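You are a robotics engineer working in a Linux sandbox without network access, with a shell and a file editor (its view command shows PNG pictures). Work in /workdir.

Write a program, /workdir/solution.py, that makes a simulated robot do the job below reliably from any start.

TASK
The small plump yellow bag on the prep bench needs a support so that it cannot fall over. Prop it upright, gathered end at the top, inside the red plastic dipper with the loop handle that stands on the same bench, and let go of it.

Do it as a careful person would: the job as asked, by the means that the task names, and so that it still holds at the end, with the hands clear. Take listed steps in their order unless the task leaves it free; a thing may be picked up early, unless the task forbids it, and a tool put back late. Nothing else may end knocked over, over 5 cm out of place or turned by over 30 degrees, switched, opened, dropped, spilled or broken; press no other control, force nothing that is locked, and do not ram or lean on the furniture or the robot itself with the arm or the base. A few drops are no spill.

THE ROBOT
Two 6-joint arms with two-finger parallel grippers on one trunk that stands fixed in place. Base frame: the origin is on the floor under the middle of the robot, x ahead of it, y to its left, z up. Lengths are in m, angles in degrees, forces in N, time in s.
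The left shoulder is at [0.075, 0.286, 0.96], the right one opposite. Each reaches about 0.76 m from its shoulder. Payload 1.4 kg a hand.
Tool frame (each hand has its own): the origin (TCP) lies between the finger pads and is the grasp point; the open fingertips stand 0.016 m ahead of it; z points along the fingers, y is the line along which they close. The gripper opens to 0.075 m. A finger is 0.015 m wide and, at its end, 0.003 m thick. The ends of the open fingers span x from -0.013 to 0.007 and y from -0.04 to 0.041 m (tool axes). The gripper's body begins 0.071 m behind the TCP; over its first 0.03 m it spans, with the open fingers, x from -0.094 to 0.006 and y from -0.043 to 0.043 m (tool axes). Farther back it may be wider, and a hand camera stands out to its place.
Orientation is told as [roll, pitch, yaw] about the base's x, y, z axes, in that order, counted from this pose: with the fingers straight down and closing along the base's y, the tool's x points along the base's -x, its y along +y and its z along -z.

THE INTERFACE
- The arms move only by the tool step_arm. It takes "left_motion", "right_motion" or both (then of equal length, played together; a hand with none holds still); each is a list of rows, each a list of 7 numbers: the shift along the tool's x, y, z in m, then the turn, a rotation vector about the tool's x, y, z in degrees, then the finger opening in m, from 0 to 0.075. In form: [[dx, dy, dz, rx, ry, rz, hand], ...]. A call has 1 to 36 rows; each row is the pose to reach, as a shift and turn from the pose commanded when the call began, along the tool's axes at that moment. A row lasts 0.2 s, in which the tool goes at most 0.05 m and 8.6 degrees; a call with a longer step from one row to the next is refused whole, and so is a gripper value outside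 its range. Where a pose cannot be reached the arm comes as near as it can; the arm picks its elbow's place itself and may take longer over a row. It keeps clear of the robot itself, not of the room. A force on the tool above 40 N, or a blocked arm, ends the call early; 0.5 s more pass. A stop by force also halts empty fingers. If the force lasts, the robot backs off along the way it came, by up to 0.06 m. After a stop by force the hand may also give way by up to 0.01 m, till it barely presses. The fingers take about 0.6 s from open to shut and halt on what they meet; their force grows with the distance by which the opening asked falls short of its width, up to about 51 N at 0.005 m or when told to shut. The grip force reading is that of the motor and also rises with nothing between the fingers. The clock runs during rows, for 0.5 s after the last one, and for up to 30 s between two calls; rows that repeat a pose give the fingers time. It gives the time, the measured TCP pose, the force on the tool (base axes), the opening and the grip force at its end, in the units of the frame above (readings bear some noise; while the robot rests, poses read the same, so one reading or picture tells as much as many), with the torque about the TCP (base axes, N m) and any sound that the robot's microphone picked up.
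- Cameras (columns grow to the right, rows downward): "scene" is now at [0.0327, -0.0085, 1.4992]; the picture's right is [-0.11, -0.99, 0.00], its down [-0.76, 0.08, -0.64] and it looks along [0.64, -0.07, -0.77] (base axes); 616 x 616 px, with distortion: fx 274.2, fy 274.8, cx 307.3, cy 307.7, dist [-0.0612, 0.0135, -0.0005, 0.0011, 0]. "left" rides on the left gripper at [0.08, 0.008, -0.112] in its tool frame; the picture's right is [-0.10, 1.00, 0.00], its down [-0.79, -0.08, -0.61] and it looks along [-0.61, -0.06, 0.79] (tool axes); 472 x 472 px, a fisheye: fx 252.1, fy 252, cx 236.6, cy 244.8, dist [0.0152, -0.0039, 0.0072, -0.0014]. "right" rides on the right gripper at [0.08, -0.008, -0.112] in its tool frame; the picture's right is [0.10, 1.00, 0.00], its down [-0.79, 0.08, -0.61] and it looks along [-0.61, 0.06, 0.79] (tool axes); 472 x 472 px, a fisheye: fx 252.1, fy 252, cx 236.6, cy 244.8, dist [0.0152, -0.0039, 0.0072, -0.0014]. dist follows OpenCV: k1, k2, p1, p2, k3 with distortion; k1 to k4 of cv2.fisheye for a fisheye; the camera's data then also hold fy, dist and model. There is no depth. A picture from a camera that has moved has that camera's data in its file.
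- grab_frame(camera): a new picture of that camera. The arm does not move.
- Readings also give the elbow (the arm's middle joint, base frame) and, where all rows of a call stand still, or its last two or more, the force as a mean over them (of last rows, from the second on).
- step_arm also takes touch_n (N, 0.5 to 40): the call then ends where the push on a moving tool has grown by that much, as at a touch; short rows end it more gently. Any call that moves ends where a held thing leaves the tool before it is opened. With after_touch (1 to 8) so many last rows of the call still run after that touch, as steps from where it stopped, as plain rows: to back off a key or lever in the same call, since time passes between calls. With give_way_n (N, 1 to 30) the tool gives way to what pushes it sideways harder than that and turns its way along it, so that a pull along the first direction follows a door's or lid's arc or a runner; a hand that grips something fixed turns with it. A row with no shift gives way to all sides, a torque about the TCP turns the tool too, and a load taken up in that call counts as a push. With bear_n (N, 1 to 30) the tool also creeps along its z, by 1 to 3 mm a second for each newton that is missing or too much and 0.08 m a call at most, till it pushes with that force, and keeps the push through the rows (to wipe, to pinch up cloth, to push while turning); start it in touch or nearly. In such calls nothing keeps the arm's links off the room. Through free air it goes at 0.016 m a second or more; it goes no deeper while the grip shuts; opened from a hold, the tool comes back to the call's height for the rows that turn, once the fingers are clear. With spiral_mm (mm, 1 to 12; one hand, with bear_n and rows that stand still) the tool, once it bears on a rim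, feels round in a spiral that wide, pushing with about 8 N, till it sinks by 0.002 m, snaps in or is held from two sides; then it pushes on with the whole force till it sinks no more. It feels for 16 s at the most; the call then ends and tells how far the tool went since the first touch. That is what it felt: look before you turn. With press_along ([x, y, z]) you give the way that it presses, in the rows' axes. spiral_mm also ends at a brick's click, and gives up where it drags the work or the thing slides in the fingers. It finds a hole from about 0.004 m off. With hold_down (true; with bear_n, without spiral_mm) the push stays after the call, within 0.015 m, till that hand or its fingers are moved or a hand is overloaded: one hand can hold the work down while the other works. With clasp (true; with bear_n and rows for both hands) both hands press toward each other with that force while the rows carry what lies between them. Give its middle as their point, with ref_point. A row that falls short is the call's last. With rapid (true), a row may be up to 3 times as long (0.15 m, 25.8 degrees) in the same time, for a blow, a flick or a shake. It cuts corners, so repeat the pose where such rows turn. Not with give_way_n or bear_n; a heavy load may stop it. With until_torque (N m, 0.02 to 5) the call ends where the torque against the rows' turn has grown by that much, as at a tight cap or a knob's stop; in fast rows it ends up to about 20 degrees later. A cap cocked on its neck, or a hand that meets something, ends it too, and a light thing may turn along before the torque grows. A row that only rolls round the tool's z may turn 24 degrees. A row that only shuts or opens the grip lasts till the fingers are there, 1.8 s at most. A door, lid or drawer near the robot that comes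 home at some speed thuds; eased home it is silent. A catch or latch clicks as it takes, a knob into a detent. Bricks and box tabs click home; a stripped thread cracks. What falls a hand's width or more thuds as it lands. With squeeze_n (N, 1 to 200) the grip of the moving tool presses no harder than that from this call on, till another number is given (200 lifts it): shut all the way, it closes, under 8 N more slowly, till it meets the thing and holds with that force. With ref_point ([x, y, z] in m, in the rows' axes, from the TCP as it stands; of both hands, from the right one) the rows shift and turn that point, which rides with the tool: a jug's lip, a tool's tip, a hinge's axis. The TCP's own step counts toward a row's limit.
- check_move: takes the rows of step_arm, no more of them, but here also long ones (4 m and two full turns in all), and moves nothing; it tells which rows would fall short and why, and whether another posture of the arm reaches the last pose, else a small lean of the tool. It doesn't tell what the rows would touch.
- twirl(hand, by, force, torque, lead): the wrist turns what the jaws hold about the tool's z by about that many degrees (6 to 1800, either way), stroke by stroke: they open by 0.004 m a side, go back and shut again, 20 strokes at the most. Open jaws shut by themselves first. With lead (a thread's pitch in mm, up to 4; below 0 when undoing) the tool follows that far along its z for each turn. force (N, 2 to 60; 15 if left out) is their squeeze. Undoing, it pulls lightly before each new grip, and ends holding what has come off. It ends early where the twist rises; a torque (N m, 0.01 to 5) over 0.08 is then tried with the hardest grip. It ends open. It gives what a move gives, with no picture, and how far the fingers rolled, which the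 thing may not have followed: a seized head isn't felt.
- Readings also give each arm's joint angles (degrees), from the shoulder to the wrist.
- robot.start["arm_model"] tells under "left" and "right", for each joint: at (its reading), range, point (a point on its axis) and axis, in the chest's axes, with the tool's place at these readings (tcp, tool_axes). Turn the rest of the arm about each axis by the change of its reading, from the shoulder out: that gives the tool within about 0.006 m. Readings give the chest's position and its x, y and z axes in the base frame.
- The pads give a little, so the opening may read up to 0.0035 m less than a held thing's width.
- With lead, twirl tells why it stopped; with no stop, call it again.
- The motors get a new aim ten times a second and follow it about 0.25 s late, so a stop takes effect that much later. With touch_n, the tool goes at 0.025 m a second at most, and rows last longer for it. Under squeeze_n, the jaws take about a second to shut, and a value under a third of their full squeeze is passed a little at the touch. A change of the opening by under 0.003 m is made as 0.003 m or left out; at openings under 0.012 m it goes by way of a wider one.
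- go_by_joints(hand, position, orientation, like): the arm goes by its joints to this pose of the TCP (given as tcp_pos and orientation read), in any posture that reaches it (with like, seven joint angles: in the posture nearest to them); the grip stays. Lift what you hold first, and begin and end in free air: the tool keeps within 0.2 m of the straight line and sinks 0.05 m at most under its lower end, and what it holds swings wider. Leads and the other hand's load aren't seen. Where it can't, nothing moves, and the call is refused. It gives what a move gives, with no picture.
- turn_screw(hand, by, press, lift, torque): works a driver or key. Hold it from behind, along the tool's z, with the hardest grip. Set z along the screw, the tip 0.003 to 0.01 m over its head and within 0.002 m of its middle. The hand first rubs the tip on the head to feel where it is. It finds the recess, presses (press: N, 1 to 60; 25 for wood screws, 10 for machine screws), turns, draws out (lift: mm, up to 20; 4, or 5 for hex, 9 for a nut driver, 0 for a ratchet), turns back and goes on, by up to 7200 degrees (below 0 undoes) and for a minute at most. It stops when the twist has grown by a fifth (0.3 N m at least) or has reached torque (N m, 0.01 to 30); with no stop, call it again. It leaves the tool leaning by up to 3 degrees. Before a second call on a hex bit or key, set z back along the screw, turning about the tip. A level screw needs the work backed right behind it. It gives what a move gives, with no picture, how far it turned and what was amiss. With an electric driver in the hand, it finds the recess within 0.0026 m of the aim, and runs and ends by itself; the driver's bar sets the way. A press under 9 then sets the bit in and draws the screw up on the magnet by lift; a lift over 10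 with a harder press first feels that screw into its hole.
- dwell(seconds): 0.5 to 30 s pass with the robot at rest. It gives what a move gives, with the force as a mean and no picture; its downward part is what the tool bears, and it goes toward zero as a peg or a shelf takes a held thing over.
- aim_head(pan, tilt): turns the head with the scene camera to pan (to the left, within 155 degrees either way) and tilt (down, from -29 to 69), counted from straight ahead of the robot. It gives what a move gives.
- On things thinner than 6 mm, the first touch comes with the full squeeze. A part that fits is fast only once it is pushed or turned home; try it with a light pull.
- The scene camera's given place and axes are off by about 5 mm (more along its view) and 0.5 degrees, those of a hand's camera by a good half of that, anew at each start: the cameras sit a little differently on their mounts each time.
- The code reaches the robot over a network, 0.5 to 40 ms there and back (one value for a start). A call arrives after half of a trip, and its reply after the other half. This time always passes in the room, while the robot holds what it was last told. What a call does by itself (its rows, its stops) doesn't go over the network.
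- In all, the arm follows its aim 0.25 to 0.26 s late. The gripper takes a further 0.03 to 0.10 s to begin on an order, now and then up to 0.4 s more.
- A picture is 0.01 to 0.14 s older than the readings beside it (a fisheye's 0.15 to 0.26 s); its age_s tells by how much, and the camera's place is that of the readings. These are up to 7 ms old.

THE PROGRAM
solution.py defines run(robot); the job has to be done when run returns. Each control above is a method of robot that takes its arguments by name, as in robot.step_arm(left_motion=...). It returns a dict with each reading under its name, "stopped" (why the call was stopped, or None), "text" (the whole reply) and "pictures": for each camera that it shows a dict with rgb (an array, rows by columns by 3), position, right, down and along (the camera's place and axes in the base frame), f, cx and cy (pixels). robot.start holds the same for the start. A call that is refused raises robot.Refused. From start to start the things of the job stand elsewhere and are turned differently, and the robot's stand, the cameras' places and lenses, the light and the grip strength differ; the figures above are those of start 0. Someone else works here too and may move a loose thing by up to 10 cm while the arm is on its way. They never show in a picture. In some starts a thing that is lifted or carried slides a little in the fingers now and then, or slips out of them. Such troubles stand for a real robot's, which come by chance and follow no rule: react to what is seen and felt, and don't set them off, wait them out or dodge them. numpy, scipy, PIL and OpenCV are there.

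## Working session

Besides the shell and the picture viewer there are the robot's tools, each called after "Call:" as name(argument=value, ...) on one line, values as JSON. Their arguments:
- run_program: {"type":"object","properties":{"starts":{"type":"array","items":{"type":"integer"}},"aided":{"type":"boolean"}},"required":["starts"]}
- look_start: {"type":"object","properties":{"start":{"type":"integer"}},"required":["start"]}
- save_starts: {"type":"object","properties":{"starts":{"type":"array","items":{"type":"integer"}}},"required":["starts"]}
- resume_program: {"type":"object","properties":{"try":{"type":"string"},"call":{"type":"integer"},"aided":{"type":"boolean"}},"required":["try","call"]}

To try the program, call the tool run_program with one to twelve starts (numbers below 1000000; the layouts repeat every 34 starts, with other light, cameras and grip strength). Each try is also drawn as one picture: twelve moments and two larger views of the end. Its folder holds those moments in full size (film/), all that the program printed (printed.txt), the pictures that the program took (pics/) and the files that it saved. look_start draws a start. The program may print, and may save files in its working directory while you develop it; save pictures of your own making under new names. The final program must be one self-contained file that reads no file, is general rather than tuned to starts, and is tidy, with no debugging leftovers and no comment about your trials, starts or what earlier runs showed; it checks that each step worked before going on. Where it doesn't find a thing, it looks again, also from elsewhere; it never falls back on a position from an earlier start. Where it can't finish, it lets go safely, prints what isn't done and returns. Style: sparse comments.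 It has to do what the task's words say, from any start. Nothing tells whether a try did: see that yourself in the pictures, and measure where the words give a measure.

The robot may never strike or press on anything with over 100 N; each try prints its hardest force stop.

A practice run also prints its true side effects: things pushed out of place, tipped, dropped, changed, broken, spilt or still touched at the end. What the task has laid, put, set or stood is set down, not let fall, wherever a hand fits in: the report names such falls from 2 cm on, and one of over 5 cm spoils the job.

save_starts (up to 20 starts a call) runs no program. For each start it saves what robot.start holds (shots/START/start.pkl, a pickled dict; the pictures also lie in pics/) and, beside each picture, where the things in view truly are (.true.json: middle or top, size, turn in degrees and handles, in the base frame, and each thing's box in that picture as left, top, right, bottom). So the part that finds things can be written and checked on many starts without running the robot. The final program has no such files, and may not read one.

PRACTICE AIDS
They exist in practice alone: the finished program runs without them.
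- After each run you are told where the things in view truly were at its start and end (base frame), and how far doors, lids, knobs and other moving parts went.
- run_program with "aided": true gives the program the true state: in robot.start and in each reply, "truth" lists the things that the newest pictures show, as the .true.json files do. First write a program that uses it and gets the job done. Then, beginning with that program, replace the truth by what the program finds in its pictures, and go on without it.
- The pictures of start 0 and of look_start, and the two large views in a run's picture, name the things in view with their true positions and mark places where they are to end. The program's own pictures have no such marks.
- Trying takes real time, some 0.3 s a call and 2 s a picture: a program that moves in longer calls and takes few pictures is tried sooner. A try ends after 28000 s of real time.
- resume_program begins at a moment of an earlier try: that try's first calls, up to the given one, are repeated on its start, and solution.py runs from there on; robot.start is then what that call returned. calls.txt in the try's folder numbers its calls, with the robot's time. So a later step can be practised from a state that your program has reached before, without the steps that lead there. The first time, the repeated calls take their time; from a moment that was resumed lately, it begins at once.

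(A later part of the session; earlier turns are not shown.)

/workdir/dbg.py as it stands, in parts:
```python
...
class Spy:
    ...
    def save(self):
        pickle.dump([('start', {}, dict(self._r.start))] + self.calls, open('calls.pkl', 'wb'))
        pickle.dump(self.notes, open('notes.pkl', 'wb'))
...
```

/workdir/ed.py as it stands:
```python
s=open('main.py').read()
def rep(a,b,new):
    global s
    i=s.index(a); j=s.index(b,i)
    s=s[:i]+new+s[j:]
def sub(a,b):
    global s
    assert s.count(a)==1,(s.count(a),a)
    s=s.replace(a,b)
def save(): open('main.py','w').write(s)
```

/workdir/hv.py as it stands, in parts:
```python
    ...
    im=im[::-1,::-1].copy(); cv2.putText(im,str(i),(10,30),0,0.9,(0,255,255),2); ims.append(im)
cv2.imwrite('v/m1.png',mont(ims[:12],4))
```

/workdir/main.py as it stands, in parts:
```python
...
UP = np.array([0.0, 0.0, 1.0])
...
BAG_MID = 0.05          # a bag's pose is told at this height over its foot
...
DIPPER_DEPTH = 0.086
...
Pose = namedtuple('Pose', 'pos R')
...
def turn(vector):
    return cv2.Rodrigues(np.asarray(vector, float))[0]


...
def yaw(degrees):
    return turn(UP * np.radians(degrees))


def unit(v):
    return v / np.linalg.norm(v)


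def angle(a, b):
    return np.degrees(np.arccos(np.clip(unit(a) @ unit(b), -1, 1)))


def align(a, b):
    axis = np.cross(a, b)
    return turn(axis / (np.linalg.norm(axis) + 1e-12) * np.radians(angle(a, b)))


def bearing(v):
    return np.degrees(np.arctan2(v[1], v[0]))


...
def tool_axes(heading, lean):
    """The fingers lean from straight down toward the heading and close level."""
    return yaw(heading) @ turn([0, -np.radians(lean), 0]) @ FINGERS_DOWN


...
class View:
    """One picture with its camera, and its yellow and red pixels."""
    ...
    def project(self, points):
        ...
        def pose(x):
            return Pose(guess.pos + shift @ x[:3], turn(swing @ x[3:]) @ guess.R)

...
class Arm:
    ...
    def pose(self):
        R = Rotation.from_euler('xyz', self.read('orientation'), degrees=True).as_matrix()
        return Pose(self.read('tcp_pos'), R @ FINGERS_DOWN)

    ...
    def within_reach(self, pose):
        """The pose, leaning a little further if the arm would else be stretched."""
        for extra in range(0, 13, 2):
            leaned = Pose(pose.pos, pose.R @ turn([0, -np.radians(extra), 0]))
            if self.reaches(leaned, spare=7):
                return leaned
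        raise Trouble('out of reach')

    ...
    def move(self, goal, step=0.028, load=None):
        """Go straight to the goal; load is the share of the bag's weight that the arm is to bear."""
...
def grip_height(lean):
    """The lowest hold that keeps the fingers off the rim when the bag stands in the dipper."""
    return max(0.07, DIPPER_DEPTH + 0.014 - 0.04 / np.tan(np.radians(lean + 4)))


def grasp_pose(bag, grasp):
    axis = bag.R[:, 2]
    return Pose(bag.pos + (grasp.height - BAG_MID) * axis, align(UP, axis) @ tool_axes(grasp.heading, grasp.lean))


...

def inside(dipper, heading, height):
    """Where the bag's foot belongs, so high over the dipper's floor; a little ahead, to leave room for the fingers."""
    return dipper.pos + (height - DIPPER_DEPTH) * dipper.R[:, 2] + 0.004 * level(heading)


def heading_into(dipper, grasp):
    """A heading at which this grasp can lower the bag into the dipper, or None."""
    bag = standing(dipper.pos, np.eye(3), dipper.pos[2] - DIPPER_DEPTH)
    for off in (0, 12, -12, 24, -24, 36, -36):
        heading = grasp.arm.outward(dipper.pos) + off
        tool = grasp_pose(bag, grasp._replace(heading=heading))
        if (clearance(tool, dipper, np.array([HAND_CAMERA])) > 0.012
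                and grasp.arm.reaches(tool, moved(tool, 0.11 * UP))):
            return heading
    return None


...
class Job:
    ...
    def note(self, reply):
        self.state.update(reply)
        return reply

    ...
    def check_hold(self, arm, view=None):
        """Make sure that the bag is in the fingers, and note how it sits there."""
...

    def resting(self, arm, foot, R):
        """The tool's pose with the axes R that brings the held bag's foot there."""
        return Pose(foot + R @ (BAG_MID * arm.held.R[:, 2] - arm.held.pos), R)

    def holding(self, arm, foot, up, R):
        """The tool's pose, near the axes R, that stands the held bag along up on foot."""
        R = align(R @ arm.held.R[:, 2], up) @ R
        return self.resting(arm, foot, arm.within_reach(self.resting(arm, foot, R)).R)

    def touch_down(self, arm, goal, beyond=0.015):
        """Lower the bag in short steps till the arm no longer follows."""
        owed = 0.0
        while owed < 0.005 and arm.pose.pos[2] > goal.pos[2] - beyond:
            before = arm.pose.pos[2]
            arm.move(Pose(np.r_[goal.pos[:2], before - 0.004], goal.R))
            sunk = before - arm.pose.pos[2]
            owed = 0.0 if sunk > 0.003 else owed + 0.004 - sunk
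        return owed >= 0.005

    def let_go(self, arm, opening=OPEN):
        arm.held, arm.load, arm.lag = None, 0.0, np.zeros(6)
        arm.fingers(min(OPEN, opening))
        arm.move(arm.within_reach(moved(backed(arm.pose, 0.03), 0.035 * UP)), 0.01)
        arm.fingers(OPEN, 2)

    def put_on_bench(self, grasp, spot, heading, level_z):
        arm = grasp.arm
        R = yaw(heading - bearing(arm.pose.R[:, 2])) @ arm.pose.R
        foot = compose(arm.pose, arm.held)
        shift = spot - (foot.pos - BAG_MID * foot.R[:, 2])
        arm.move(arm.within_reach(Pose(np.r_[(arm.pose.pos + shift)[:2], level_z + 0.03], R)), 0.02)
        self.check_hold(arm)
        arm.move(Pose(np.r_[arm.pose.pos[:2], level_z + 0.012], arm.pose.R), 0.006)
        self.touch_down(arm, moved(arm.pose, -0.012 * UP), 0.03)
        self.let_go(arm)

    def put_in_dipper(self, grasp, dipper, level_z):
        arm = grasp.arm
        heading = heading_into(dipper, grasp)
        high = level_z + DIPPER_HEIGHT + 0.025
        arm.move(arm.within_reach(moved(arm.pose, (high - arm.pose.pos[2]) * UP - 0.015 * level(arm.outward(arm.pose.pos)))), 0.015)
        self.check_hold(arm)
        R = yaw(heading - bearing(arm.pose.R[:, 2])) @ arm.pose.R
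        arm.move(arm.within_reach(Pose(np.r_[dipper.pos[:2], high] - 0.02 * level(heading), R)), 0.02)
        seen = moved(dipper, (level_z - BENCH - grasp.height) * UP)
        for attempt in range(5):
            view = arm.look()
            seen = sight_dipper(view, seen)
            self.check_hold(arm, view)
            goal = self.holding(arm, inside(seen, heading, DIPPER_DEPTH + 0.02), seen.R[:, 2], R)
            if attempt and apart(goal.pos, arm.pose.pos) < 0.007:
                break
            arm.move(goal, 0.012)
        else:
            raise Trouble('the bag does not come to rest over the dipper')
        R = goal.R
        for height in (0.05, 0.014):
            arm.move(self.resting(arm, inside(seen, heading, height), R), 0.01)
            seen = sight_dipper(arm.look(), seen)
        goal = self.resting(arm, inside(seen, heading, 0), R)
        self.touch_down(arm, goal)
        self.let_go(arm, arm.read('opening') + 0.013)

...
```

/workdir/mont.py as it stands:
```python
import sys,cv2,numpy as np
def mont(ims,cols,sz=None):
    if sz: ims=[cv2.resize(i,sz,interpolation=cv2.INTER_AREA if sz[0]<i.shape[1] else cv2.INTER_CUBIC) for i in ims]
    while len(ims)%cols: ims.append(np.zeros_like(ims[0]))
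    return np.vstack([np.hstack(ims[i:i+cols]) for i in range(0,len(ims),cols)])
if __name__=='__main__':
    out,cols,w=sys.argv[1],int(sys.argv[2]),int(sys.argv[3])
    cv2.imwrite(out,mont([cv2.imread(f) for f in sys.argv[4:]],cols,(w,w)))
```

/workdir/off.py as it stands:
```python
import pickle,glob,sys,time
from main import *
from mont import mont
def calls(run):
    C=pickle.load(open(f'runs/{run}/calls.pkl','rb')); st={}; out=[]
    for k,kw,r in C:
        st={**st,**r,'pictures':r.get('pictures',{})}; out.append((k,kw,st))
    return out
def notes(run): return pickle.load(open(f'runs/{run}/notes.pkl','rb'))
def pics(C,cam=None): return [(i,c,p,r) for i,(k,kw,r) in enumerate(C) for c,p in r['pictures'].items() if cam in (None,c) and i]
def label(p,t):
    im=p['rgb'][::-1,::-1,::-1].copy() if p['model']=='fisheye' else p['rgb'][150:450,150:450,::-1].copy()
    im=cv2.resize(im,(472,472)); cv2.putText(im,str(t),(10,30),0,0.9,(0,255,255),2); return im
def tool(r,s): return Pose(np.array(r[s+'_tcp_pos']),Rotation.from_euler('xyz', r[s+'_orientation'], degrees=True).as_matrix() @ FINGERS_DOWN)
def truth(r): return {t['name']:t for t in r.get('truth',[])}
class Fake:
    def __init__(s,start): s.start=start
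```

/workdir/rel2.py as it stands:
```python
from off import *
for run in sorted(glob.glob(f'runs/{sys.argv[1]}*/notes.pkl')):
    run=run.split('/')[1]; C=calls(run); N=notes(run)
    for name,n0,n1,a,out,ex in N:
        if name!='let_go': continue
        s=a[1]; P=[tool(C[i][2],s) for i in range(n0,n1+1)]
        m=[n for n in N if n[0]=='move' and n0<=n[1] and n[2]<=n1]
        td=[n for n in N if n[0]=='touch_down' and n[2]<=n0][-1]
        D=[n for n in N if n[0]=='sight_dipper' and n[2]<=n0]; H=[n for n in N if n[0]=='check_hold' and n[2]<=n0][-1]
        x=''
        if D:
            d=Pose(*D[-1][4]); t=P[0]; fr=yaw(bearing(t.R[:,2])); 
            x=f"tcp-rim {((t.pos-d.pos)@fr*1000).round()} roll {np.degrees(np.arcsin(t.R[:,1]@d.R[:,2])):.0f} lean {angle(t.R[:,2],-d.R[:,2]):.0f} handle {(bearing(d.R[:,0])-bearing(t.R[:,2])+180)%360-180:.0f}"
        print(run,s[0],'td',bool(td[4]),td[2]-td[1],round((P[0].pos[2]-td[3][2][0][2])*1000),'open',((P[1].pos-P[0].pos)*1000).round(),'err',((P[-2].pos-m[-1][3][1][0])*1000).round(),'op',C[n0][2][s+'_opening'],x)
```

Call:
run_program(starts=[36,37,39], aided=true)

```text
start 36: the program ran to its end; ended at 69 s after 50 calls; force stops 0; side effects: none; picture: runs/009_start36/film.png
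truly, at the start (base frame, m): mung bean packet middle [0.631, -0.185, 0.857], turned -25.0 degrees; dipper top [0.516, 0.093, 0.804], turned -77.0 degrees; water dipper middle [0.522, 0.07, 0.845], turned -77.0 degrees
truly, at the end (base frame, m): mung bean packet middle [0.521, 0.1, 0.861], turned 17.0 degrees; dipper top [0.516, 0.093, 0.804], turned -76.0 degrees; water dipper middle [0.522, 0.07, 0.845], turned -76.0 degrees
truly, parts that move: spoon drawer slides from 0 (shut) to 315 (open) mm: 0 at the start, 0 to 0 on the way, 0 at the end; utensil drawer slides from 0 (shut) to 315 (open) mm: 0 at the start, 0 to 0 on the way, 0 at the end
plan right 1 45 15 2 None

start 37: the program ran to its end; ended at 79 s after 56 calls; force stops 0; side effects: none; picture: runs/009_start37/film.png
truly, at the start (base frame, m): mung bean packet middle [0.516, -0.061, 0.857], turned 155.0 degrees; water dipper middle [0.599, 0.124, 0.845], turned 89.0 degrees
truly, at the end (base frame, m): mung bean packet middle [0.601, 0.101, 0.861], turned 174.0 degrees; dipper top [0.599, 0.101, 0.804], turned 89.0 degrees
truly, parts that move: spoon drawer slides from 0 (shut) to 315 (open) mm: 0 at the start, 0 to 0 on the way, 0 at the end
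plan left -33 45 16 2 None

start 39: the program ran to its end; ended at 81 s after 55 calls; force stops 0; side effects: none; picture: runs/009_start39/film.png
truly, at the start (base frame, m): mung bean packet middle [0.508, -0.113, 0.857], turned -96.0 degrees; water dipper middle [0.551, 0.164, 0.845], turned 66.0 degrees
truly, at the end (base frame, m): mung bean packet middle [0.541, 0.139, 0.861], turned -30.0 degrees; dipper top [0.538, 0.138, 0.804], turned 67.0 degrees; water dipper middle [0.547, 0.159, 0.845], turned 67.0 degrees
truly, parts that move: spoon drawer slides from 0 (shut) to 315 (open) mm: 0 at the start, 0 to 0 on the way, 0 at the end; utensil drawer slides from 0 (shut) to 315 (open) mm: 0 at the start, 0 to 0 on the way, 0 at the end
plan left -83 45 21 14 None
```

```bash
cd /workdir && cat > sv.py <<'E'
from off import *
ims=[]
for run in sys.argv[1:]:
    C=calls(run); N=notes(run); td=[n for n in N if n[0]=='touch_down'][-1]; s=td[3][1]
    P=[(i,c,p,r) for i,c,p,r in pics(C) if i>td[1] and c not in(s,'scene')]
    for i,c,p,r in [P[0]]+P[2:4]:
        T=truth(r); print(run,i,T.get('mung bean packet',{}).get('centre'),T.get('mung bean packet',{}).get('tilt'),T.get('dipper',{}).get('top'),T.get('water dipper',{}).get('centre'),r[s+'_opening'])
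        v=View(p); u=v.project(np.array(T['mung bean packet']['centre'])+0.04*UP).astype(int)
        im=cv2.getRectSubPix(v.rgb,(200,160),(float(u[0]),float(u[1])))[::-1,::-1,::-1]
        im=cv2.resize((255*(im/255.)**0.6).astype(np.uint8),None,fx=3,fy=3,interpolation=cv2.INTER_CUBIC); cv2.putText(im,f'{run} {i}',(10,30),0,0.9,(0,255,255),2); ims.append(im)
cv2.imwrite('v/m1.png',mont(ims,3))
E
python sv.py 009_start36 009_start37 009_start39; python rel2.py 009 2>&1 | tail -3
```

```text
009_start36 39 [0.518, 0.095, 0.868] 3 None [0.522, 0.07, 0.845] 0.052
009_start36 42 [0.52, 0.099, 0.861] 0 None [0.522, 0.07, 0.845] 0.065
009_start36 45 [0.521, 0.1, 0.861] 0 None [0.522, 0.07, 0.845] 0.075
009_start37 45 [0.601, 0.099, 0.862] 1 None [0.599, 0.124, 0.845] 0.0512
009_start37 48 [0.602, 0.101, 0.861] 0 None [0.599, 0.124, 0.845] 0.0641
009_start37 51 [0.601, 0.101, 0.861] 0 None [0.599, 0.124, 0.845] 0.075
009_start39 44 [0.542, 0.14, 0.87] 5 None [0.55, 0.164, 0.845] 0.0522
009_start39 47 [0.541, 0.139, 0.861] 0 None [0.547, 0.159, 0.845] 0.065
009_start39 50 [0.541, 0.139, 0.861] 0 None [0.547, 0.159, 0.845] 0.0749
009_start36 r td True 6 9 open [4. 3. 4.] err [3. 1. 3.] op 0.052 tcp-rim [ 7. -4. -9.] roll 8 lean 48 handle -123
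009_start37 l td True 10 5 open [ 1. -1.  1.] err [-0.  0. -5.] op 0.0512 tcp-rim [  4.  -1. -11.] roll -1 lean 48 handle 110
009_start39 l td True 6 11 open [1. 0. 1.] err [-2. -2. -7.] op 0.0522 tcp-rim [ 2. -4. -8.] roll 11 lean 49 handle 73
```

View /workdir/v/m1.png

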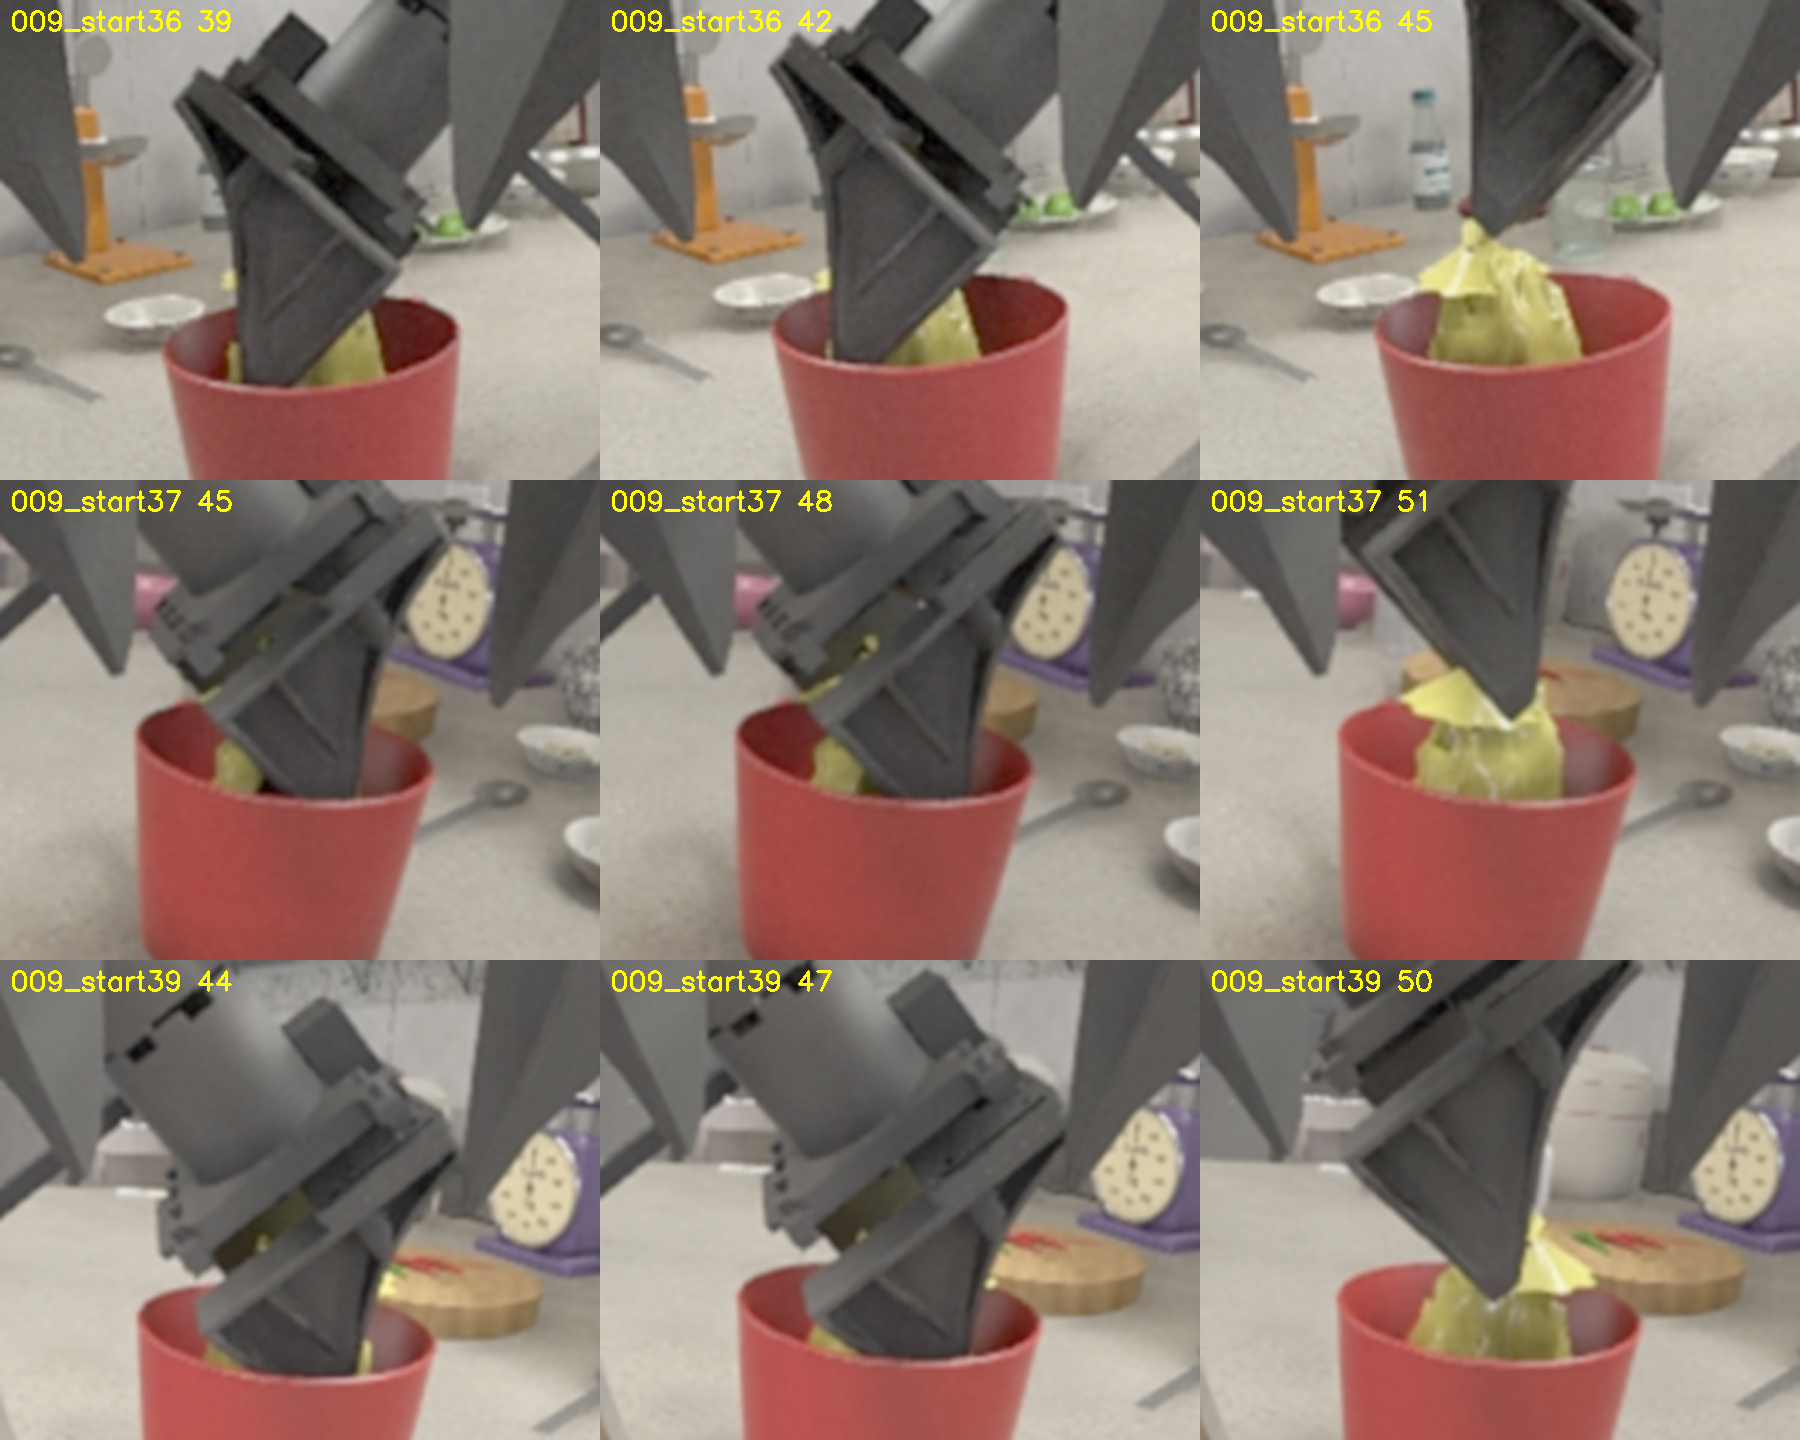

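```bash
cd /workdir && python - <<'E'
from ed import *
rep("    return max(0.07, DIPPER_DEPTH","\n\ndef grasp_pose","    return DIPPER_DEPTH + 0.007 - 0.026 * np.cos(np.radians(lean + 3))\n")
rep("def inside(dipper","def heading_into",'''def straightened(R, held, up, roll):
    """The tool's axes, near R, that stand the held bag along up, rolling the fingers by no more than roll."""
    R = align(R @ held.R[:, 2], up) @ R
    ahead = unit(np.cross(R[:, 1], up))
    excess = np.arcsin(R[:, 1] @ up)
    excess -= np.clip(excess, -np.radians(roll), np.radians(roll))
    return turn(-excess * ahead) @ R


def inside(dipper, held, R, height):
    """The tool's pose with the bag's foot so high over the dipper's floor, set ahead to leave the fingers room."""
    up = dipper.R[:, 2]
    ahead = unit(np.cross(R[:, 1], up))
    foot = R @ (held.pos - BAG_MID * held.R[:, 2])
    shift = (0.007 - R @ held.pos @ ahead) * ahead + (height - DIPPER_DEPTH - foot @ up) * up
    return Pose(dipper.pos + shift, R)


''')
rep("    def resting","    def touch_down","")
rep("        R = yaw(heading - bearing(arm.pose.R[:, 2])) @ arm.pose.R\n        foot =","        self.let_go(arm)\n\n    def put_in","""        R = straightened(yaw(heading - bearing(arm.pose.R[:, 2])) @ arm.pose.R, arm.held, UP, 15)
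        pos = np.r_[(spot - R @ arm.held.pos)[:2], level_z]
        arm.move(arm.within_reach(Pose(pos + 0.03 * UP, R)), 0.02)
        self.check_hold(arm)
        arm.move(Pose(pos + 0.012 * UP, arm.pose.R), 0.006)
        self.touch_down(arm, Pose(pos, arm.pose.R), 0.03)
""")
sub("            goal = self.holding(arm, inside(seen, heading, DIPPER_DEPTH + 0.02), seen.R[:, 2], R)\n",
"""            goal = inside(seen, arm.held, straightened(R, arm.held, seen.R[:, 2], 3), DIPPER_DEPTH + 0.02)
            goal = inside(seen, arm.held, arm.within_reach(goal).R, DIPPER_DEPTH + 0.02)
""")
sub("arm.move(self.resting(arm, inside(seen, heading, height), R), 0.01)","arm.move(inside(seen, arm.held, R, height), 0.01)")
sub("        goal = self.resting(arm, inside(seen, heading, 0), R)\n        self.touch_down(arm, goal)","        self.touch_down(arm, inside(seen, arm.held, R, 0))")
save()
E
python - <<'E'
from off import *
h=Pose(np.array([.015,0,.012]),tool_axes(0,50).T@turn([0.15,0.05,0]))
R=straightened(tool_axes(20,50),h,UP,3); print(np.degrees(np.arcsin(R[2,1])),angle(R@h.R[:,2],UP),bearing(R[:,2]),angle(R[:,2],-UP), inside(Pose(np.zeros(3),np.eye(3)),h,R,0).pos)
E
cat main.py dbg.py > solution.py
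```

```text
-3.0000000000000004 5.59075388482029 17.515379791017896 52.94585052188931 [ 0.00609911  0.00219379 -0.01706178]
```

Call:
run_program(starts=[3400,3436,3471,3507,3548,3583,3618,3653,3688,3723,3758,3793], aided=true)

```text
start 3400: the program ran to its end; ended at 67 s after 47 calls; force stops 0; side effects: none; picture: runs/010_start3400/film.png
truly, at the start (base frame, m): mung bean packet middle [0.534, -0.179, 0.857], turned -66.0 degrees; water dipper middle [0.532, 0.145, 0.845], turned 138.0 degrees
truly, at the end (base frame, m): mung bean packet middle [0.559, 0.124, 0.861], turned -38.0 degrees; dipper top [0.55, 0.129, 0.804], turned 138.0 degrees; water dipper middle [0.532, 0.145, 0.845], turned 138.0 degrees
truly, parts that move: spoon drawer slides from 0 (shut) to 315 (open) mm: 0 at the start, 0 to 0 on the way, 0 at the end; utensil drawer slides from 0 (shut) to 315 (open) mm: 0 at the start, 0 to 0 on the way, 0 at the end
plan left -46 55 1 7 None

start 3436: the program ran to its end; ended at 58 s after 44 calls; force stops 0; side effects: none; picture: runs/010_start3436/film.png
truly, at the start (base frame, m): mung bean packet middle [0.631, -0.185, 0.857], turned -25.0 degrees; water dipper middle [0.522, 0.07, 0.845], turned -77.0 degrees
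truly, at the end (base frame, m): mung bean packet middle [0.529, 0.082, 0.861], turned -6.0 degrees; dipper top [0.516, 0.093, 0.804], turned -77.0 degrees; water dipper middle [0.522, 0.07, 0.845], turned -77.0 degrees
truly, parts that move: spoon drawer slides from 0 (shut) to 315 (open) mm: 0 at the start, 0 to 0 on the way, 0 at the end; utensil drawer slides from 0 (shut) to 315 (open) mm: 0 at the start, 0 to 0 on the way, 0 at the end
plan right 1 45 15 2 None

start 3471: the program ran to its end; ended at 66 s after 53 calls; force stops 0; side effects: none; picture: runs/010_start3471/film.png
truly, at the start (base frame, m): mung bean packet middle [0.516, -0.061, 0.857], turned 155.0 degrees; dipper top [0.599, 0.101, 0.804], turned 89.0 degrees; water dipper middle [0.599, 0.124, 0.845], turned 89.0 degrees
truly, at the end (base frame, m): mung bean packet middle [0.604, 0.102, 0.861], turned 172.0 degrees; dipper top [0.599, 0.101, 0.804], turned 89.0 degrees
truly, parts that move: spoon drawer slides from 0 (shut) to 315 (open) mm: 0 at the start, 0 to 0 on the way, 0 at the end
plan left -33 45 15 1 None

start 3507: the program ran to its end; ended at 72 s after 48 calls; force stops 0; side effects: none; picture: runs/010_start3507/film.png
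truly, at the start (base frame, m): mung bean packet middle [0.508, -0.113, 0.857], turned -96.0 degrees; water dipper middle [0.551, 0.164, 0.845], turned 66.0 degrees
truly, at the end (base frame, m): mung bean packet middle [0.548, 0.138, 0.861], turned -30.0 degrees; dipper top [0.541, 0.143, 0.804], turned 66.0 degrees; water dipper middle [0.551, 0.164, 0.845], turned 66.0 degrees
truly, parts that move: spoon drawer slides from 0 (shut) to 315 (open) mm: 0 at the start, 0 to 0 on the way, 0 at the end; utensil drawer slides from 0 (shut) to 315 (open) mm: 0 at the start, 0 to 0 on the way, 0 at the end
plan left -83 45 22 15 None

start 3548: the program ran to its end; ended at 59 s after 46 calls; force stops 0; side effects: none; picture: runs/010_start3548/film.png
truly, at the start (base frame, m): mung bean packet middle [0.536, -0.18, 0.857], turned 177.0 degrees; water dipper middle [0.564, 0.092, 0.845], turned 13.0 degrees
truly, at the end (base frame, m): mung bean packet middle [0.547, 0.092, 0.861], turned -157.0 degrees; dipper top [0.541, 0.087, 0.804], turned 13.0 degrees
truly, parts that move: spoon drawer slides from 0 (shut) to 315 (open) mm: 0 at the start, 0 to 0 on the way, 0 at the end; utensil drawer slides from 0 (shut) to 315 (open) mm: 0 at the start, 0 to 0 on the way, 0 at the end
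plan right 13 45 13 0 None

start 3583: the program ran to its end; ended at 67 s after 46 calls; force stops 0; side effects: none; picture: runs/010_start3583/film.png
truly, at the start (base frame, m): mung bean packet middle [0.582, -0.131, 0.857], turned -83.0 degrees; water dipper middle [0.632, 0.135, 0.845], turned 0.0 degrees
truly, at the end (base frame, m): mung bean packet middle [0.615, 0.13, 0.861], turned -31.0 degrees; dipper top [0.606, 0.134, 0.804], turned 2.0 degrees
truly, parts that move: spoon drawer slides from 0 (shut) to 315 (open) mm: 0 at the start, 0 to 0 on the way, 0 at the end; utensil drawer slides from 0 (shut) to 315 (open) mm: 0 at the start, 0 to 0 on the way, 0 at the end
plan left -60 55 16 12 None

start 3618: the program ran to its end; ended at 58 s after 43 calls; force stops 0; side effects: none; picture: runs/010_start3618/film.png
truly, at the start (base frame, m): mung bean packet middle [0.645, -0.189, 0.857], turned 40.0 degrees; water dipper middle [0.607, 0.114, 0.845], turned 90.0 degrees
truly, at the end (base frame, m): mung bean packet middle [0.619, 0.1, 0.861], turned 60.0 degrees; dipper top [0.607, 0.091, 0.804], turned 90.0 degrees
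truly, parts that move: spoon drawer slides from 0 (shut) to 315 (open) mm: 0 at the start, 0 to 0 on the way, 0 at the end; utensil drawer slides from 0 (shut) to 315 (open) mm: 0 at the start, 0 to 0 on the way, 0 at the end
plan right 11 60 14 10 None

start 3653: the program ran to its end; ended at 60 s after 44 calls; force stops 0; side effects: none; picture: runs/010_start3653/film.png
truly, at the start (base frame, m): mung bean packet middle [0.653, -0.203, 0.857], turned -124.0 degrees; water dipper middle [0.546, 0.114, 0.845], turned 28.0 degrees
truly, at the end (base frame, m): mung bean packet middle [0.528, 0.108, 0.861], turned -124.0 degrees; dipper top [0.525, 0.103, 0.804], turned 28.0 degrees; water dipper middle [0.546, 0.114, 0.845], turned 28.0 degrees
truly, parts that move: spoon drawer slides from 0 (shut) to 315 (open) mm: 0 at the start, 0 to 0 on the way, 0 at the end; utensil drawer slides from 0 (shut) to 315 (open) mm: 0 at the start, 0 to 0 on the way, 0 at the end
plan right 45 45 14 7 None

start 3688: the program ran to its end; ended at 75 s after 49 calls; force stops 0; side effects: none; picture: runs/010_start3688/film.png
truly, at the start (base frame, m): mung bean packet middle [0.599, -0.092, 0.857], turned -105.0 degrees; water dipper middle [0.543, 0.275, 0.845], turned 67.0 degrees
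truly, at the end (base frame, m): mung bean packet middle [0.544, 0.26, 0.861], turned -40.0 degrees; dipper top [0.534, 0.253, 0.804], turned 67.0 degrees; water dipper middle [0.543, 0.275, 0.845], turned 67.0 degrees
truly, parts that move: spoon drawer slides from 0 (shut) to 315 (open) mm: 0 at the start, 0 to 0 on the way, 0 at the end; utensil drawer slides from 0 (shut) to 315 (open) mm: 0 at the start, 0 to 0 on the way, 0 at the end
plan left -71 60 36 39 None

start 3723: the program ran to its end; ended at 67 s after 44 calls; force stops 0; side effects: none; picture: runs/010_start3723/film.png
truly, at the start (base frame, m): mung bean packet middle [0.63, -0.089, 0.857], turned 97.0 degrees; water dipper middle [0.637, 0.139, 0.845], turned -23.0 degrees
truly, at the end (base frame, m): mung bean packet middle [0.625, 0.145, 0.861], turned 154.0 degrees; dipper top [0.614, 0.15, 0.804], turned -23.0 degrees
truly, parts that move: spoon drawer slides from 0 (shut) to 315 (open) mm: 0 at the start, 0 to 0 on the way, 0 at the end
plan left -60 60 18 21 None

start 3758: the program ran to its end; ended at 57 s after 44 calls; force stops 0; side effects: none; picture: runs/010_start3758/film.png
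truly, at the start (base frame, m): mung bean packet middle [0.593, -0.132, 0.857], turned -166.0 degrees; water dipper middle [0.576, 0.114, 0.845], turned 69.0 degrees
truly, at the end (base frame, m): mung bean packet middle [0.577, 0.097, 0.861], turned -143.0 degrees; dipper top [0.567, 0.092, 0.804], turned 69.0 degrees
truly, parts that move: spoon drawer slides from 0 (shut) to 315 (open) mm: 0 at the start, 0 to 0 on the way, 0 at the end; utensil drawer slides from 0 (shut) to 315 (open) mm: 0 at the start, 0 to 0 on the way, 0 at the end
plan right 17 50 3 4 None

start 3793: the program ran to its end; ended at 64 s after 49 calls; force stops 0; side effects: none; picture: runs/010_start3793/film.png
truly, at the start (base frame, m): mung bean packet middle [0.648, -0.13, 0.857], turned -107.0 degrees; water dipper middle [0.577, 0.051, 0.845], turned -83.0 degrees
truly, at the end (base frame, m): mung bean packet middle [0.587, 0.085, 0.861], turned -127.0 degrees; dipper top [0.574, 0.075, 0.804], turned -83.0 degrees
truly, parts that move: spoon drawer slides from 0 (shut) to 315 (open) mm: 0 at the start, 0 to 0 on the way, 0 at the end
plan right 62 50 14 12 None
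```

```bash
cd /workdir && cat > tdz.py <<'E'
from off import *
for run in sorted(glob.glob(f'runs/{sys.argv[1]}*/notes.pkl')):
    run=run.split('/')[1]; C=calls(run); N=notes(run)
    for n in N:
        if n[0]=='touch_down':
            T=truth(C[n[2]][2]).get('mung bean packet'); print(run,T and (T['centre'],T['tilt']))
E
python tdz.py 010; python rel2.py 010; python dist.py 010 | head -12
```

```text
010_start3400 ([0.562, 0.127, 0.862], 3)
010_start3436 ([0.519, 0.098, 0.866], 4)
010_start3471 ([0.603, 0.1, 0.862], 1)
010_start3507 ([0.547, 0.142, 0.863], 3)
010_start3548 ([0.547, 0.089, 0.866], 2)
010_start3583 ([0.614, 0.133, 0.866], 5)
010_start3618 ([0.619, 0.101, 0.862], 0)
010_start3653 ([0.528, 0.107, 0.864], 1)
010_start3688 ([0.543, 0.258, 0.862], 2)
010_start3723 ([0.625, 0.144, 0.865], 5)
010_start3758 ([0.574, 0.094, 0.877], 3)
010_start3793 ([0.582, 0.079, 0.863], 4)
010_start3400 l td True 5 8 open [ 3. -2.  3.] err [ 3. -1. -2.] op 0.053 tcp-rim [ 8. -0. -0.] roll 5 lean 55 handle 157
010_start3436 r td True 4 6 open [3. 2. 3.] err [2. 0. 3.] op 0.0527 tcp-rim [ 9.  0. -5.] roll 3 lean 48 handle -118
010_start3471 l td True 5 5 open [ 2. -1.  2.] err [ 5. -2. -3.] op 0.0512 tcp-rim [ 4.  1. -9.] roll -2 lean 47 handle 110
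010_start3507 l td True 6 4 open [-0.  1.  0.] err [ 4. -3. -2.] op 0.0523 tcp-rim [  9.  -2. -10.] roll 3 lean 49 handle 81
010_start3548 r td True 4 9 open [3. 2. 4.] err [2. 3. 2.] op 0.0524 tcp-rim [10.  1. -2.] roll -2 lean 48 handle -23
010_start3583 l td True 4 9 open [ 3. -1.  3.] err [ 1. -2. -1.] op 0.0519 tcp-rim [  5.  -1. -12.] roll 3 lean 59 handle 15
010_start3618 r td True 3 9 open [ 0. -0.  0.] err [3. 1. 9.] op 0.051 tcp-rim [15.  1. -6.] roll -2 lean 66 handle 54
010_start3653 r td True 4 6 open [3. 3. 3.] err [3. 1. 2.] op 0.0505 tcp-rim [ 8.  0. -8.] roll -3 lean 48 handle -13
010_start3688 l td True 6 5 open [ 0. -0.  0.] err [ 5. -0.  1.] op 0.0594 tcp-rim [ 9. -0. -2.] roll 3 lean 64 handle 68
010_start3723 l td True 2 8 open [-0. -1.  3.] err [-1.  2.  5.] op 0.0513 tcp-rim [ 12.   2. -10.] roll -3 lean 64 handle -9
010_start3758 r td True 2 19 open [4. 3. 8.] err [2. 4. 5.] op 0.0524 tcp-rim [ 9. -1. 12.] roll -3 lean 57 handle 29
010_start3793 r td True 3 10 open [1. 0. 1.] err [ 2.  1. 16.] op 0.0507 tcp-rim [11. -0. -1.] roll -3 lean 52 handle -125
010_start3400 [2. 1. 2.] 53.1/13/5 53.1/15/5 53.1/16/5 53.1/11/5 53.1/12/3 
010_start3436 [0. 3. 2.] 52.7/26/6 52.7/27/7 52.7/28/7 52.7/29/7 52.7/30/5 
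010_start3471 [ 0. -1.  1.] 51.2/18/1 51.2/19/1 51.2/19/1 51.2/17/1 51.2/18/1 
010_start3507 [ 2. -1.  2.] 52.3/19/5 52.3/18/6 52.3/20/9 52.3/16/9 52.3/15/3 
010_start3548 [ 0. -1.  1.] 52.8/24/1 52.4/26/2 52.4/26/2 52.4/27/1 52.4/28/3 
010_start3583 [ 0. -2.  3.] 51.9/15/7 51.9/16/8 51.9/17/10 51.9/12/10 51.9/12/6 
010_start3618 [ 1. -3.  1.] 51.0/7/1 51.0/9/1 51.0/9/1 51.0/12/1 51.0/18/1 
010_start3653 [ 0. -1.  1.] 50.5/22/1 50.5/24/1 50.5/23/1 50.5/27/1 50.5/28/2 
010_start3688 [2. 0. 1.] 59.6/27/2 59.4/28/1 59.4/29/2 59.4/24/3 59.4/23/2 
010_start3723 [-5.  1.  2.] 51.8/17/4 51.3/18/5 51.3/19/6 51.3/15/6 51.3/14/4 
010_start3758 [ 0. -2.  1.] 52.5/20/2 52.5/22/2 52.5/22/2 52.5/24/1 52.4/24/1 
010_start3793 [-2.  0.  1.] 50.7/35/1 50.7/35/0 50.7/38/6 50.7/44/6 50.7/43/4 50.7/43/4 
```

```bash
cd /workdir && python - <<'E'
from ed import *
rep("    def touch_down","    def let_go",'''    def touch_down(self, arm, goal, beyond=0.015):
        """Lower the bag in short steps till the arm no longer follows."""
        owed = 0.0
        while owed < 0.012 and arm.pose.pos[2] > goal.pos[2] - beyond:
            before = arm.pose.pos[2]
            arm.move(Pose(np.r_[goal.pos[:2], before - 0.004], goal.R))
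            sunk = before - arm.pose.pos[2]
            owed = 0.0 if sunk > 0.003 else owed + 0.004 - sunk
        return owed >= 0.012

''')
sub("        arm.held, arm.load, arm.lag = None, 0.0, np.zeros(6)\n","        arm.held, arm.load = None, 0.0\n")
save()
E
cat > drop.py <<'E'

_send = Arm.send
def _send2(self, rows, **options):
    rng = np.random.default_rng(int(self.job.robot.start['left_tcp_pos'][1] * 1e6) % 9973)
    if self.held and len(rows) > 12 and not getattr(self.job, 'dropped', 0) and self.load:
        self.job.dropped = 1
        k = int(rng.uniform(0.0, 0.85) * (len(rows) - 3)); print('drop at row', k, 'of', len(rows))
        full = [[float(x) for x in (*r, 0.066 if k <= i < k + 4 else 0.0)] for i, r in enumerate(rows)]
        self.job.note(self.job.robot.step_arm(**{self.side + '_motion': full}))
        return _send(self, [[0] * 6] * 4)
    return _send(self, rows, **options)
Arm.send = _send2
E
cat main.py drop.py dbg.py > solution.py
```

```text
(no output)
```

Call:
run_program(starts=[2,4,6,8,12,14,15,18,19,3,7,9], aided=true)

```text
start 2: the program ran to its end; ended at 48 s after 34 calls; force stops 0; side effects: dipper was pushed out of place; picture: runs/011_start2/film.png
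truly, at the start (base frame, m): mung bean packet middle [0.631, -0.185, 0.857], turned -25.0 degrees; water dipper middle [0.522, 0.07, 0.845], turned -77.0 degrees
truly, at the end (base frame, m): mung bean packet middle [0.481, 0.011, 0.825], turned 96.0 degrees; dipper top [0.499, 0.12, 0.804], turned -41.0 degrees; water dipper middle [0.517, 0.104, 0.845], turned -41.0 degrees
truly, parts that move: spoon drawer slides from 0 (shut) to 315 (open) mm: 0 at the start, 0 to 0 on the way, 0 at the end; utensil drawer slides from 0 (shut) to 315 (open) mm: 0 at the start, 0 to 0 on the way, 0 at the end
plan right 1 45 15 2 None
drop at row 10 of 17
38.2 the bag is not in the fingers

start 4: the program ran to its end; ended at 50 s after 36 calls; force stops 0; side effects: none; picture: runs/011_start4/film.png
truly, at the start (base frame, m): mung bean packet middle [0.51, -0.067, 0.857], turned -146.0 degrees; water dipper middle [0.577, 0.086, 0.845], turned -4.0 degrees
truly, at the end (base frame, m): mung bean packet middle [0.641, 0.046, 0.825], turned 106.0 degrees; dipper top [0.548, 0.101, 0.804], turned -2.0 degrees
truly, parts that move: spoon drawer slides from 0 (shut) to 315 (open) mm: 0 at the start, 0 to 0 on the way, 0 at the end
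plan right 28 50 1 4 None
drop at row 2 of 14
39.0 the bag is not in the fingers

start 6: the program ran to its end; ended at 46 s after 34 calls; force stops 0; side effects: none; picture: runs/011_start6/film.png
truly, at the start (base frame, m): mung bean packet middle [0.626, -0.229, 0.857], turned -127.0 degrees; water dipper middle [0.565, 0.104, 0.845], turned -71.0 degrees
truly, at the end (base frame, m): mung bean packet middle [0.489, -0.037, 0.825], turned -126.0 degrees; dipper top [0.557, 0.127, 0.804], turned -71.0 degrees; water dipper middle [0.565, 0.104, 0.845], turned -71.0 degrees
truly, parts that move: spoon drawer slides from 0 (shut) to 315 (open) mm: 0 at the start, 0 to 0 on the way, 0 at the end; utensil drawer slides from 0 (shut) to 315 (open) mm: 0 at the start, 0 to 0 on the way, 0 at the end
plan right 42 55 15 14 None
drop at row 6 of 20
35.9 the bag is not in the fingers

start 8: the program ran to its end; ended at 49 s after 34 calls; force stops 0; side effects: none; picture: runs/011_start8/film.png
truly, at the start (base frame, m): mung bean packet middle [0.623, -0.154, 0.857], turned -165.0 degrees; water dipper middle [0.534, 0.113, 0.845], turned 148.0 degrees
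truly, at the end (base frame, m): mung bean packet middle [0.582, 0.04, 0.825], turned 94.0 degrees; dipper top [0.553, 0.128, 0.804], turned 159.0 degrees; water dipper middle [0.53, 0.136, 0.845], turned 159.0 degrees
truly, parts that move: spoon drawer slides from 0 (shut) to 315 (open) mm: 0 at the start, 0 to 0 on the way, 0 at the end; utensil drawer slides from 0 (shut) to 315 (open) mm: 0 at the start, 0 to 0 on the way, 0 at the end
plan right 13 50 2 4 None
drop at row 4 of 15
38.8 the bag is not in the fingers

start 12: the program ran to its end; ended at 53 s after 36 calls; force stops 0; side effects: mung bean packet on the floor; picture: runs/011_start12/film.png
truly, at the start (base frame, m): mung bean packet middle [0.536, -0.18, 0.857], turned 177.0 degrees; water dipper middle [0.564, 0.092, 0.845], turned 13.0 degrees
truly, at the end (base frame, m): mung bean packet middle [0.425, -0.196, 0.028], turned 10.0 degrees; dipper top [0.541, 0.087, 0.804], turned 13.0 degrees
truly, parts that move: spoon drawer slides from 0 (shut) to 315 (open) mm: 0 at the start, 0 to 0 on the way, 0 at the end; utensil drawer slides from 0 (shut) to 315 (open) mm: 0 at the start, 0 to 0 on the way, 0 at the end
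plan right 14 45 13 0 None
drop at row 2 of 19
39.1 the bag is not in the fingers

start 14: the program ran to its end; ended at 47 s after 34 calls; force stops 0; side effects: none; picture: runs/011_start14/film.png
truly, at the start (base frame, m): mung bean packet middle [0.645, -0.189, 0.857], turned 40.0 degrees; water dipper middle [0.607, 0.114, 0.845], turned 90.0 degrees
truly, at the end (base frame, m): mung bean packet middle [0.707, -0.025, 0.825], turned -31.0 degrees; dipper top [0.607, 0.091, 0.804], turned 90.0 degrees
truly, parts that move: spoon drawer slides from 0 (shut) to 315 (open) mm: 0 at the start, 0 to 0 on the way, 0 at the end; utensil drawer slides from 0 (shut) to 315 (open) mm: 0 at the start, 0 to 0 on the way, 0 at the end
plan right 11 60 14 10 None
drop at row 2 of 17
36.5 the bag is not in the fingers

start 15: the program ran to its end; ended at 48 s after 36 calls; force stops 0; side effects: none; picture: runs/011_start15/film.png
truly, at the start (base frame, m): mung bean packet middle [0.653, -0.203, 0.857], turned -124.0 degrees; dipper top [0.525, 0.103, 0.804], turned 28.0 degrees; water dipper middle [0.546, 0.114, 0.845], turned 28.0 degrees
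truly, at the end (base frame, m): mung bean packet middle [0.57, -0.291, 0.825], turned 153.0 degrees; dipper top [0.525, 0.103, 0.804], turned 28.0 degrees; water dipper middle [0.546, 0.114, 0.845], turned 28.0 degrees
truly, parts that move: spoon drawer slides from 0 (shut) to 315 (open) mm: 0 at the start, 0 to 0 on the way, 0 at the end; utensil drawer slides from 0 (shut) to 315 (open) mm: 0 at the start, 0 to 0 on the way, 0 at the end
plan right 45 50 14 10 None
drop at row 2 of 19
38.2 the bag is not in the fingers

start 18: the program ran to its end; ended at 49 s after 34 calls; force stops 0; side effects: none; picture: runs/011_start18/film.png
truly, at the start (base frame, m): mung bean packet middle [0.593, -0.132, 0.857], turned -166.0 degrees; water dipper middle [0.576, 0.114, 0.845], turned 69.0 degrees
truly, at the end (base frame, m): mung bean packet middle [0.52, 0.047, 0.829], turned 70.0 degrees; dipper top [0.577, 0.114, 0.804], turned 63.0 degrees; water dipper middle [0.587, 0.135, 0.845], turned 63.0 degrees
truly, parts that move: spoon drawer slides from 0 (shut) to 315 (open) mm: 0 at the start, 0 to 0 on the way, 0 at the end; utensil drawer slides from 0 (shut) to 315 (open) mm: 0 at the start, 0 to 0 on the way, 0 at the end
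plan right 18 50 4 4 None
drop at row 3 of 14
37.7 the bag is not in the fingers

start 19: the program ran to its end; ended at 53 s after 38 calls; force stops 0; side effects: bench spoon was pushed out of place; dip dish was pushed out of place; picture: runs/011_start19/film.png
truly, at the start (base frame, m): mung bean packet middle [0.648, -0.13, 0.857], turned -107.0 degrees; water dipper middle [0.577, 0.051, 0.845], turned -83.0 degrees
truly, at the end (base frame, m): mung bean packet middle [0.774, -0.001, 0.831], turned -77.0 degrees; dipper top [0.574, 0.075, 0.804], turned -83.0 degrees
truly, parts that move: spoon drawer slides from 0 (shut) to 315 (open) mm: 0 at the start, 0 to 0 on the way, 0 at the end
plan right 61 50 14 12 None
drop at row 4 of 29
42.7 the bag is not in the fingers

start 3: the program ran to its end; ended at 69 s after 51 calls; force stops 0; side effects: none; picture: runs/011_start3/film.png
truly, at the start (base frame, m): mung bean packet middle [0.516, -0.061, 0.857], turned 155.0 degrees; water dipper middle [0.599, 0.124, 0.845], turned 89.0 degrees
truly, at the end (base frame, m): mung bean packet middle [0.607, 0.099, 0.861], turned 174.0 degrees; dipper top [0.599, 0.101, 0.804], turned 89.0 degrees
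truly, parts that move: spoon drawer slides from 0 (shut) to 315 (open) mm: 0 at the start, 0 to 0 on the way, 0 at the end
plan left -33 45 16 2 None

start 7: the program ran to its end; ended at 70 s after 53 calls; force stops 0; side effects: none; picture: runs/011_start7/film.png
truly, at the start (base frame, m): mung bean packet middle [0.508, -0.139, 0.857], turned -53.0 degrees; water dipper middle [0.557, 0.039, 0.845], turned 147.0 degrees
truly, at the end (base frame, m): mung bean packet middle [0.589, 0.019, 0.861], turned -23.0 degrees
truly, parts that move: spoon drawer slides from 0 (shut) to 315 (open) mm: 0 at the start, 0 to 0 on the way, 0 at the end
plan left -44 45 3 0 None

start 9: the program ran to its end; ended at 58 s after 38 calls; force stops 0; side effects: none; picture: runs/011_start9/film.png
truly, at the start (base frame, m): mung bean packet middle [0.556, -0.084, 0.857], turned -155.0 degrees; water dipper middle [0.611, 0.108, 0.845], turned 117.0 degrees
truly, at the end (base frame, m): mung bean packet middle [0.659, 0.007, 0.825], turned 102.0 degrees; dipper top [0.622, 0.088, 0.804], turned 116.0 degrees
truly, parts that move: spoon drawer slides from 0 (shut) to 315 (open) mm: 0 at the start, 0 to 0 on the way, 0 at the end; utensil drawer slides from 0 (shut) to 315 (open) mm: 0 at the start, 0 to 0 on the way, 0 at the end
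plan left 3 50 16 12 None
drop at row 3 of 21
49.2 the bag is not in the fingers
```

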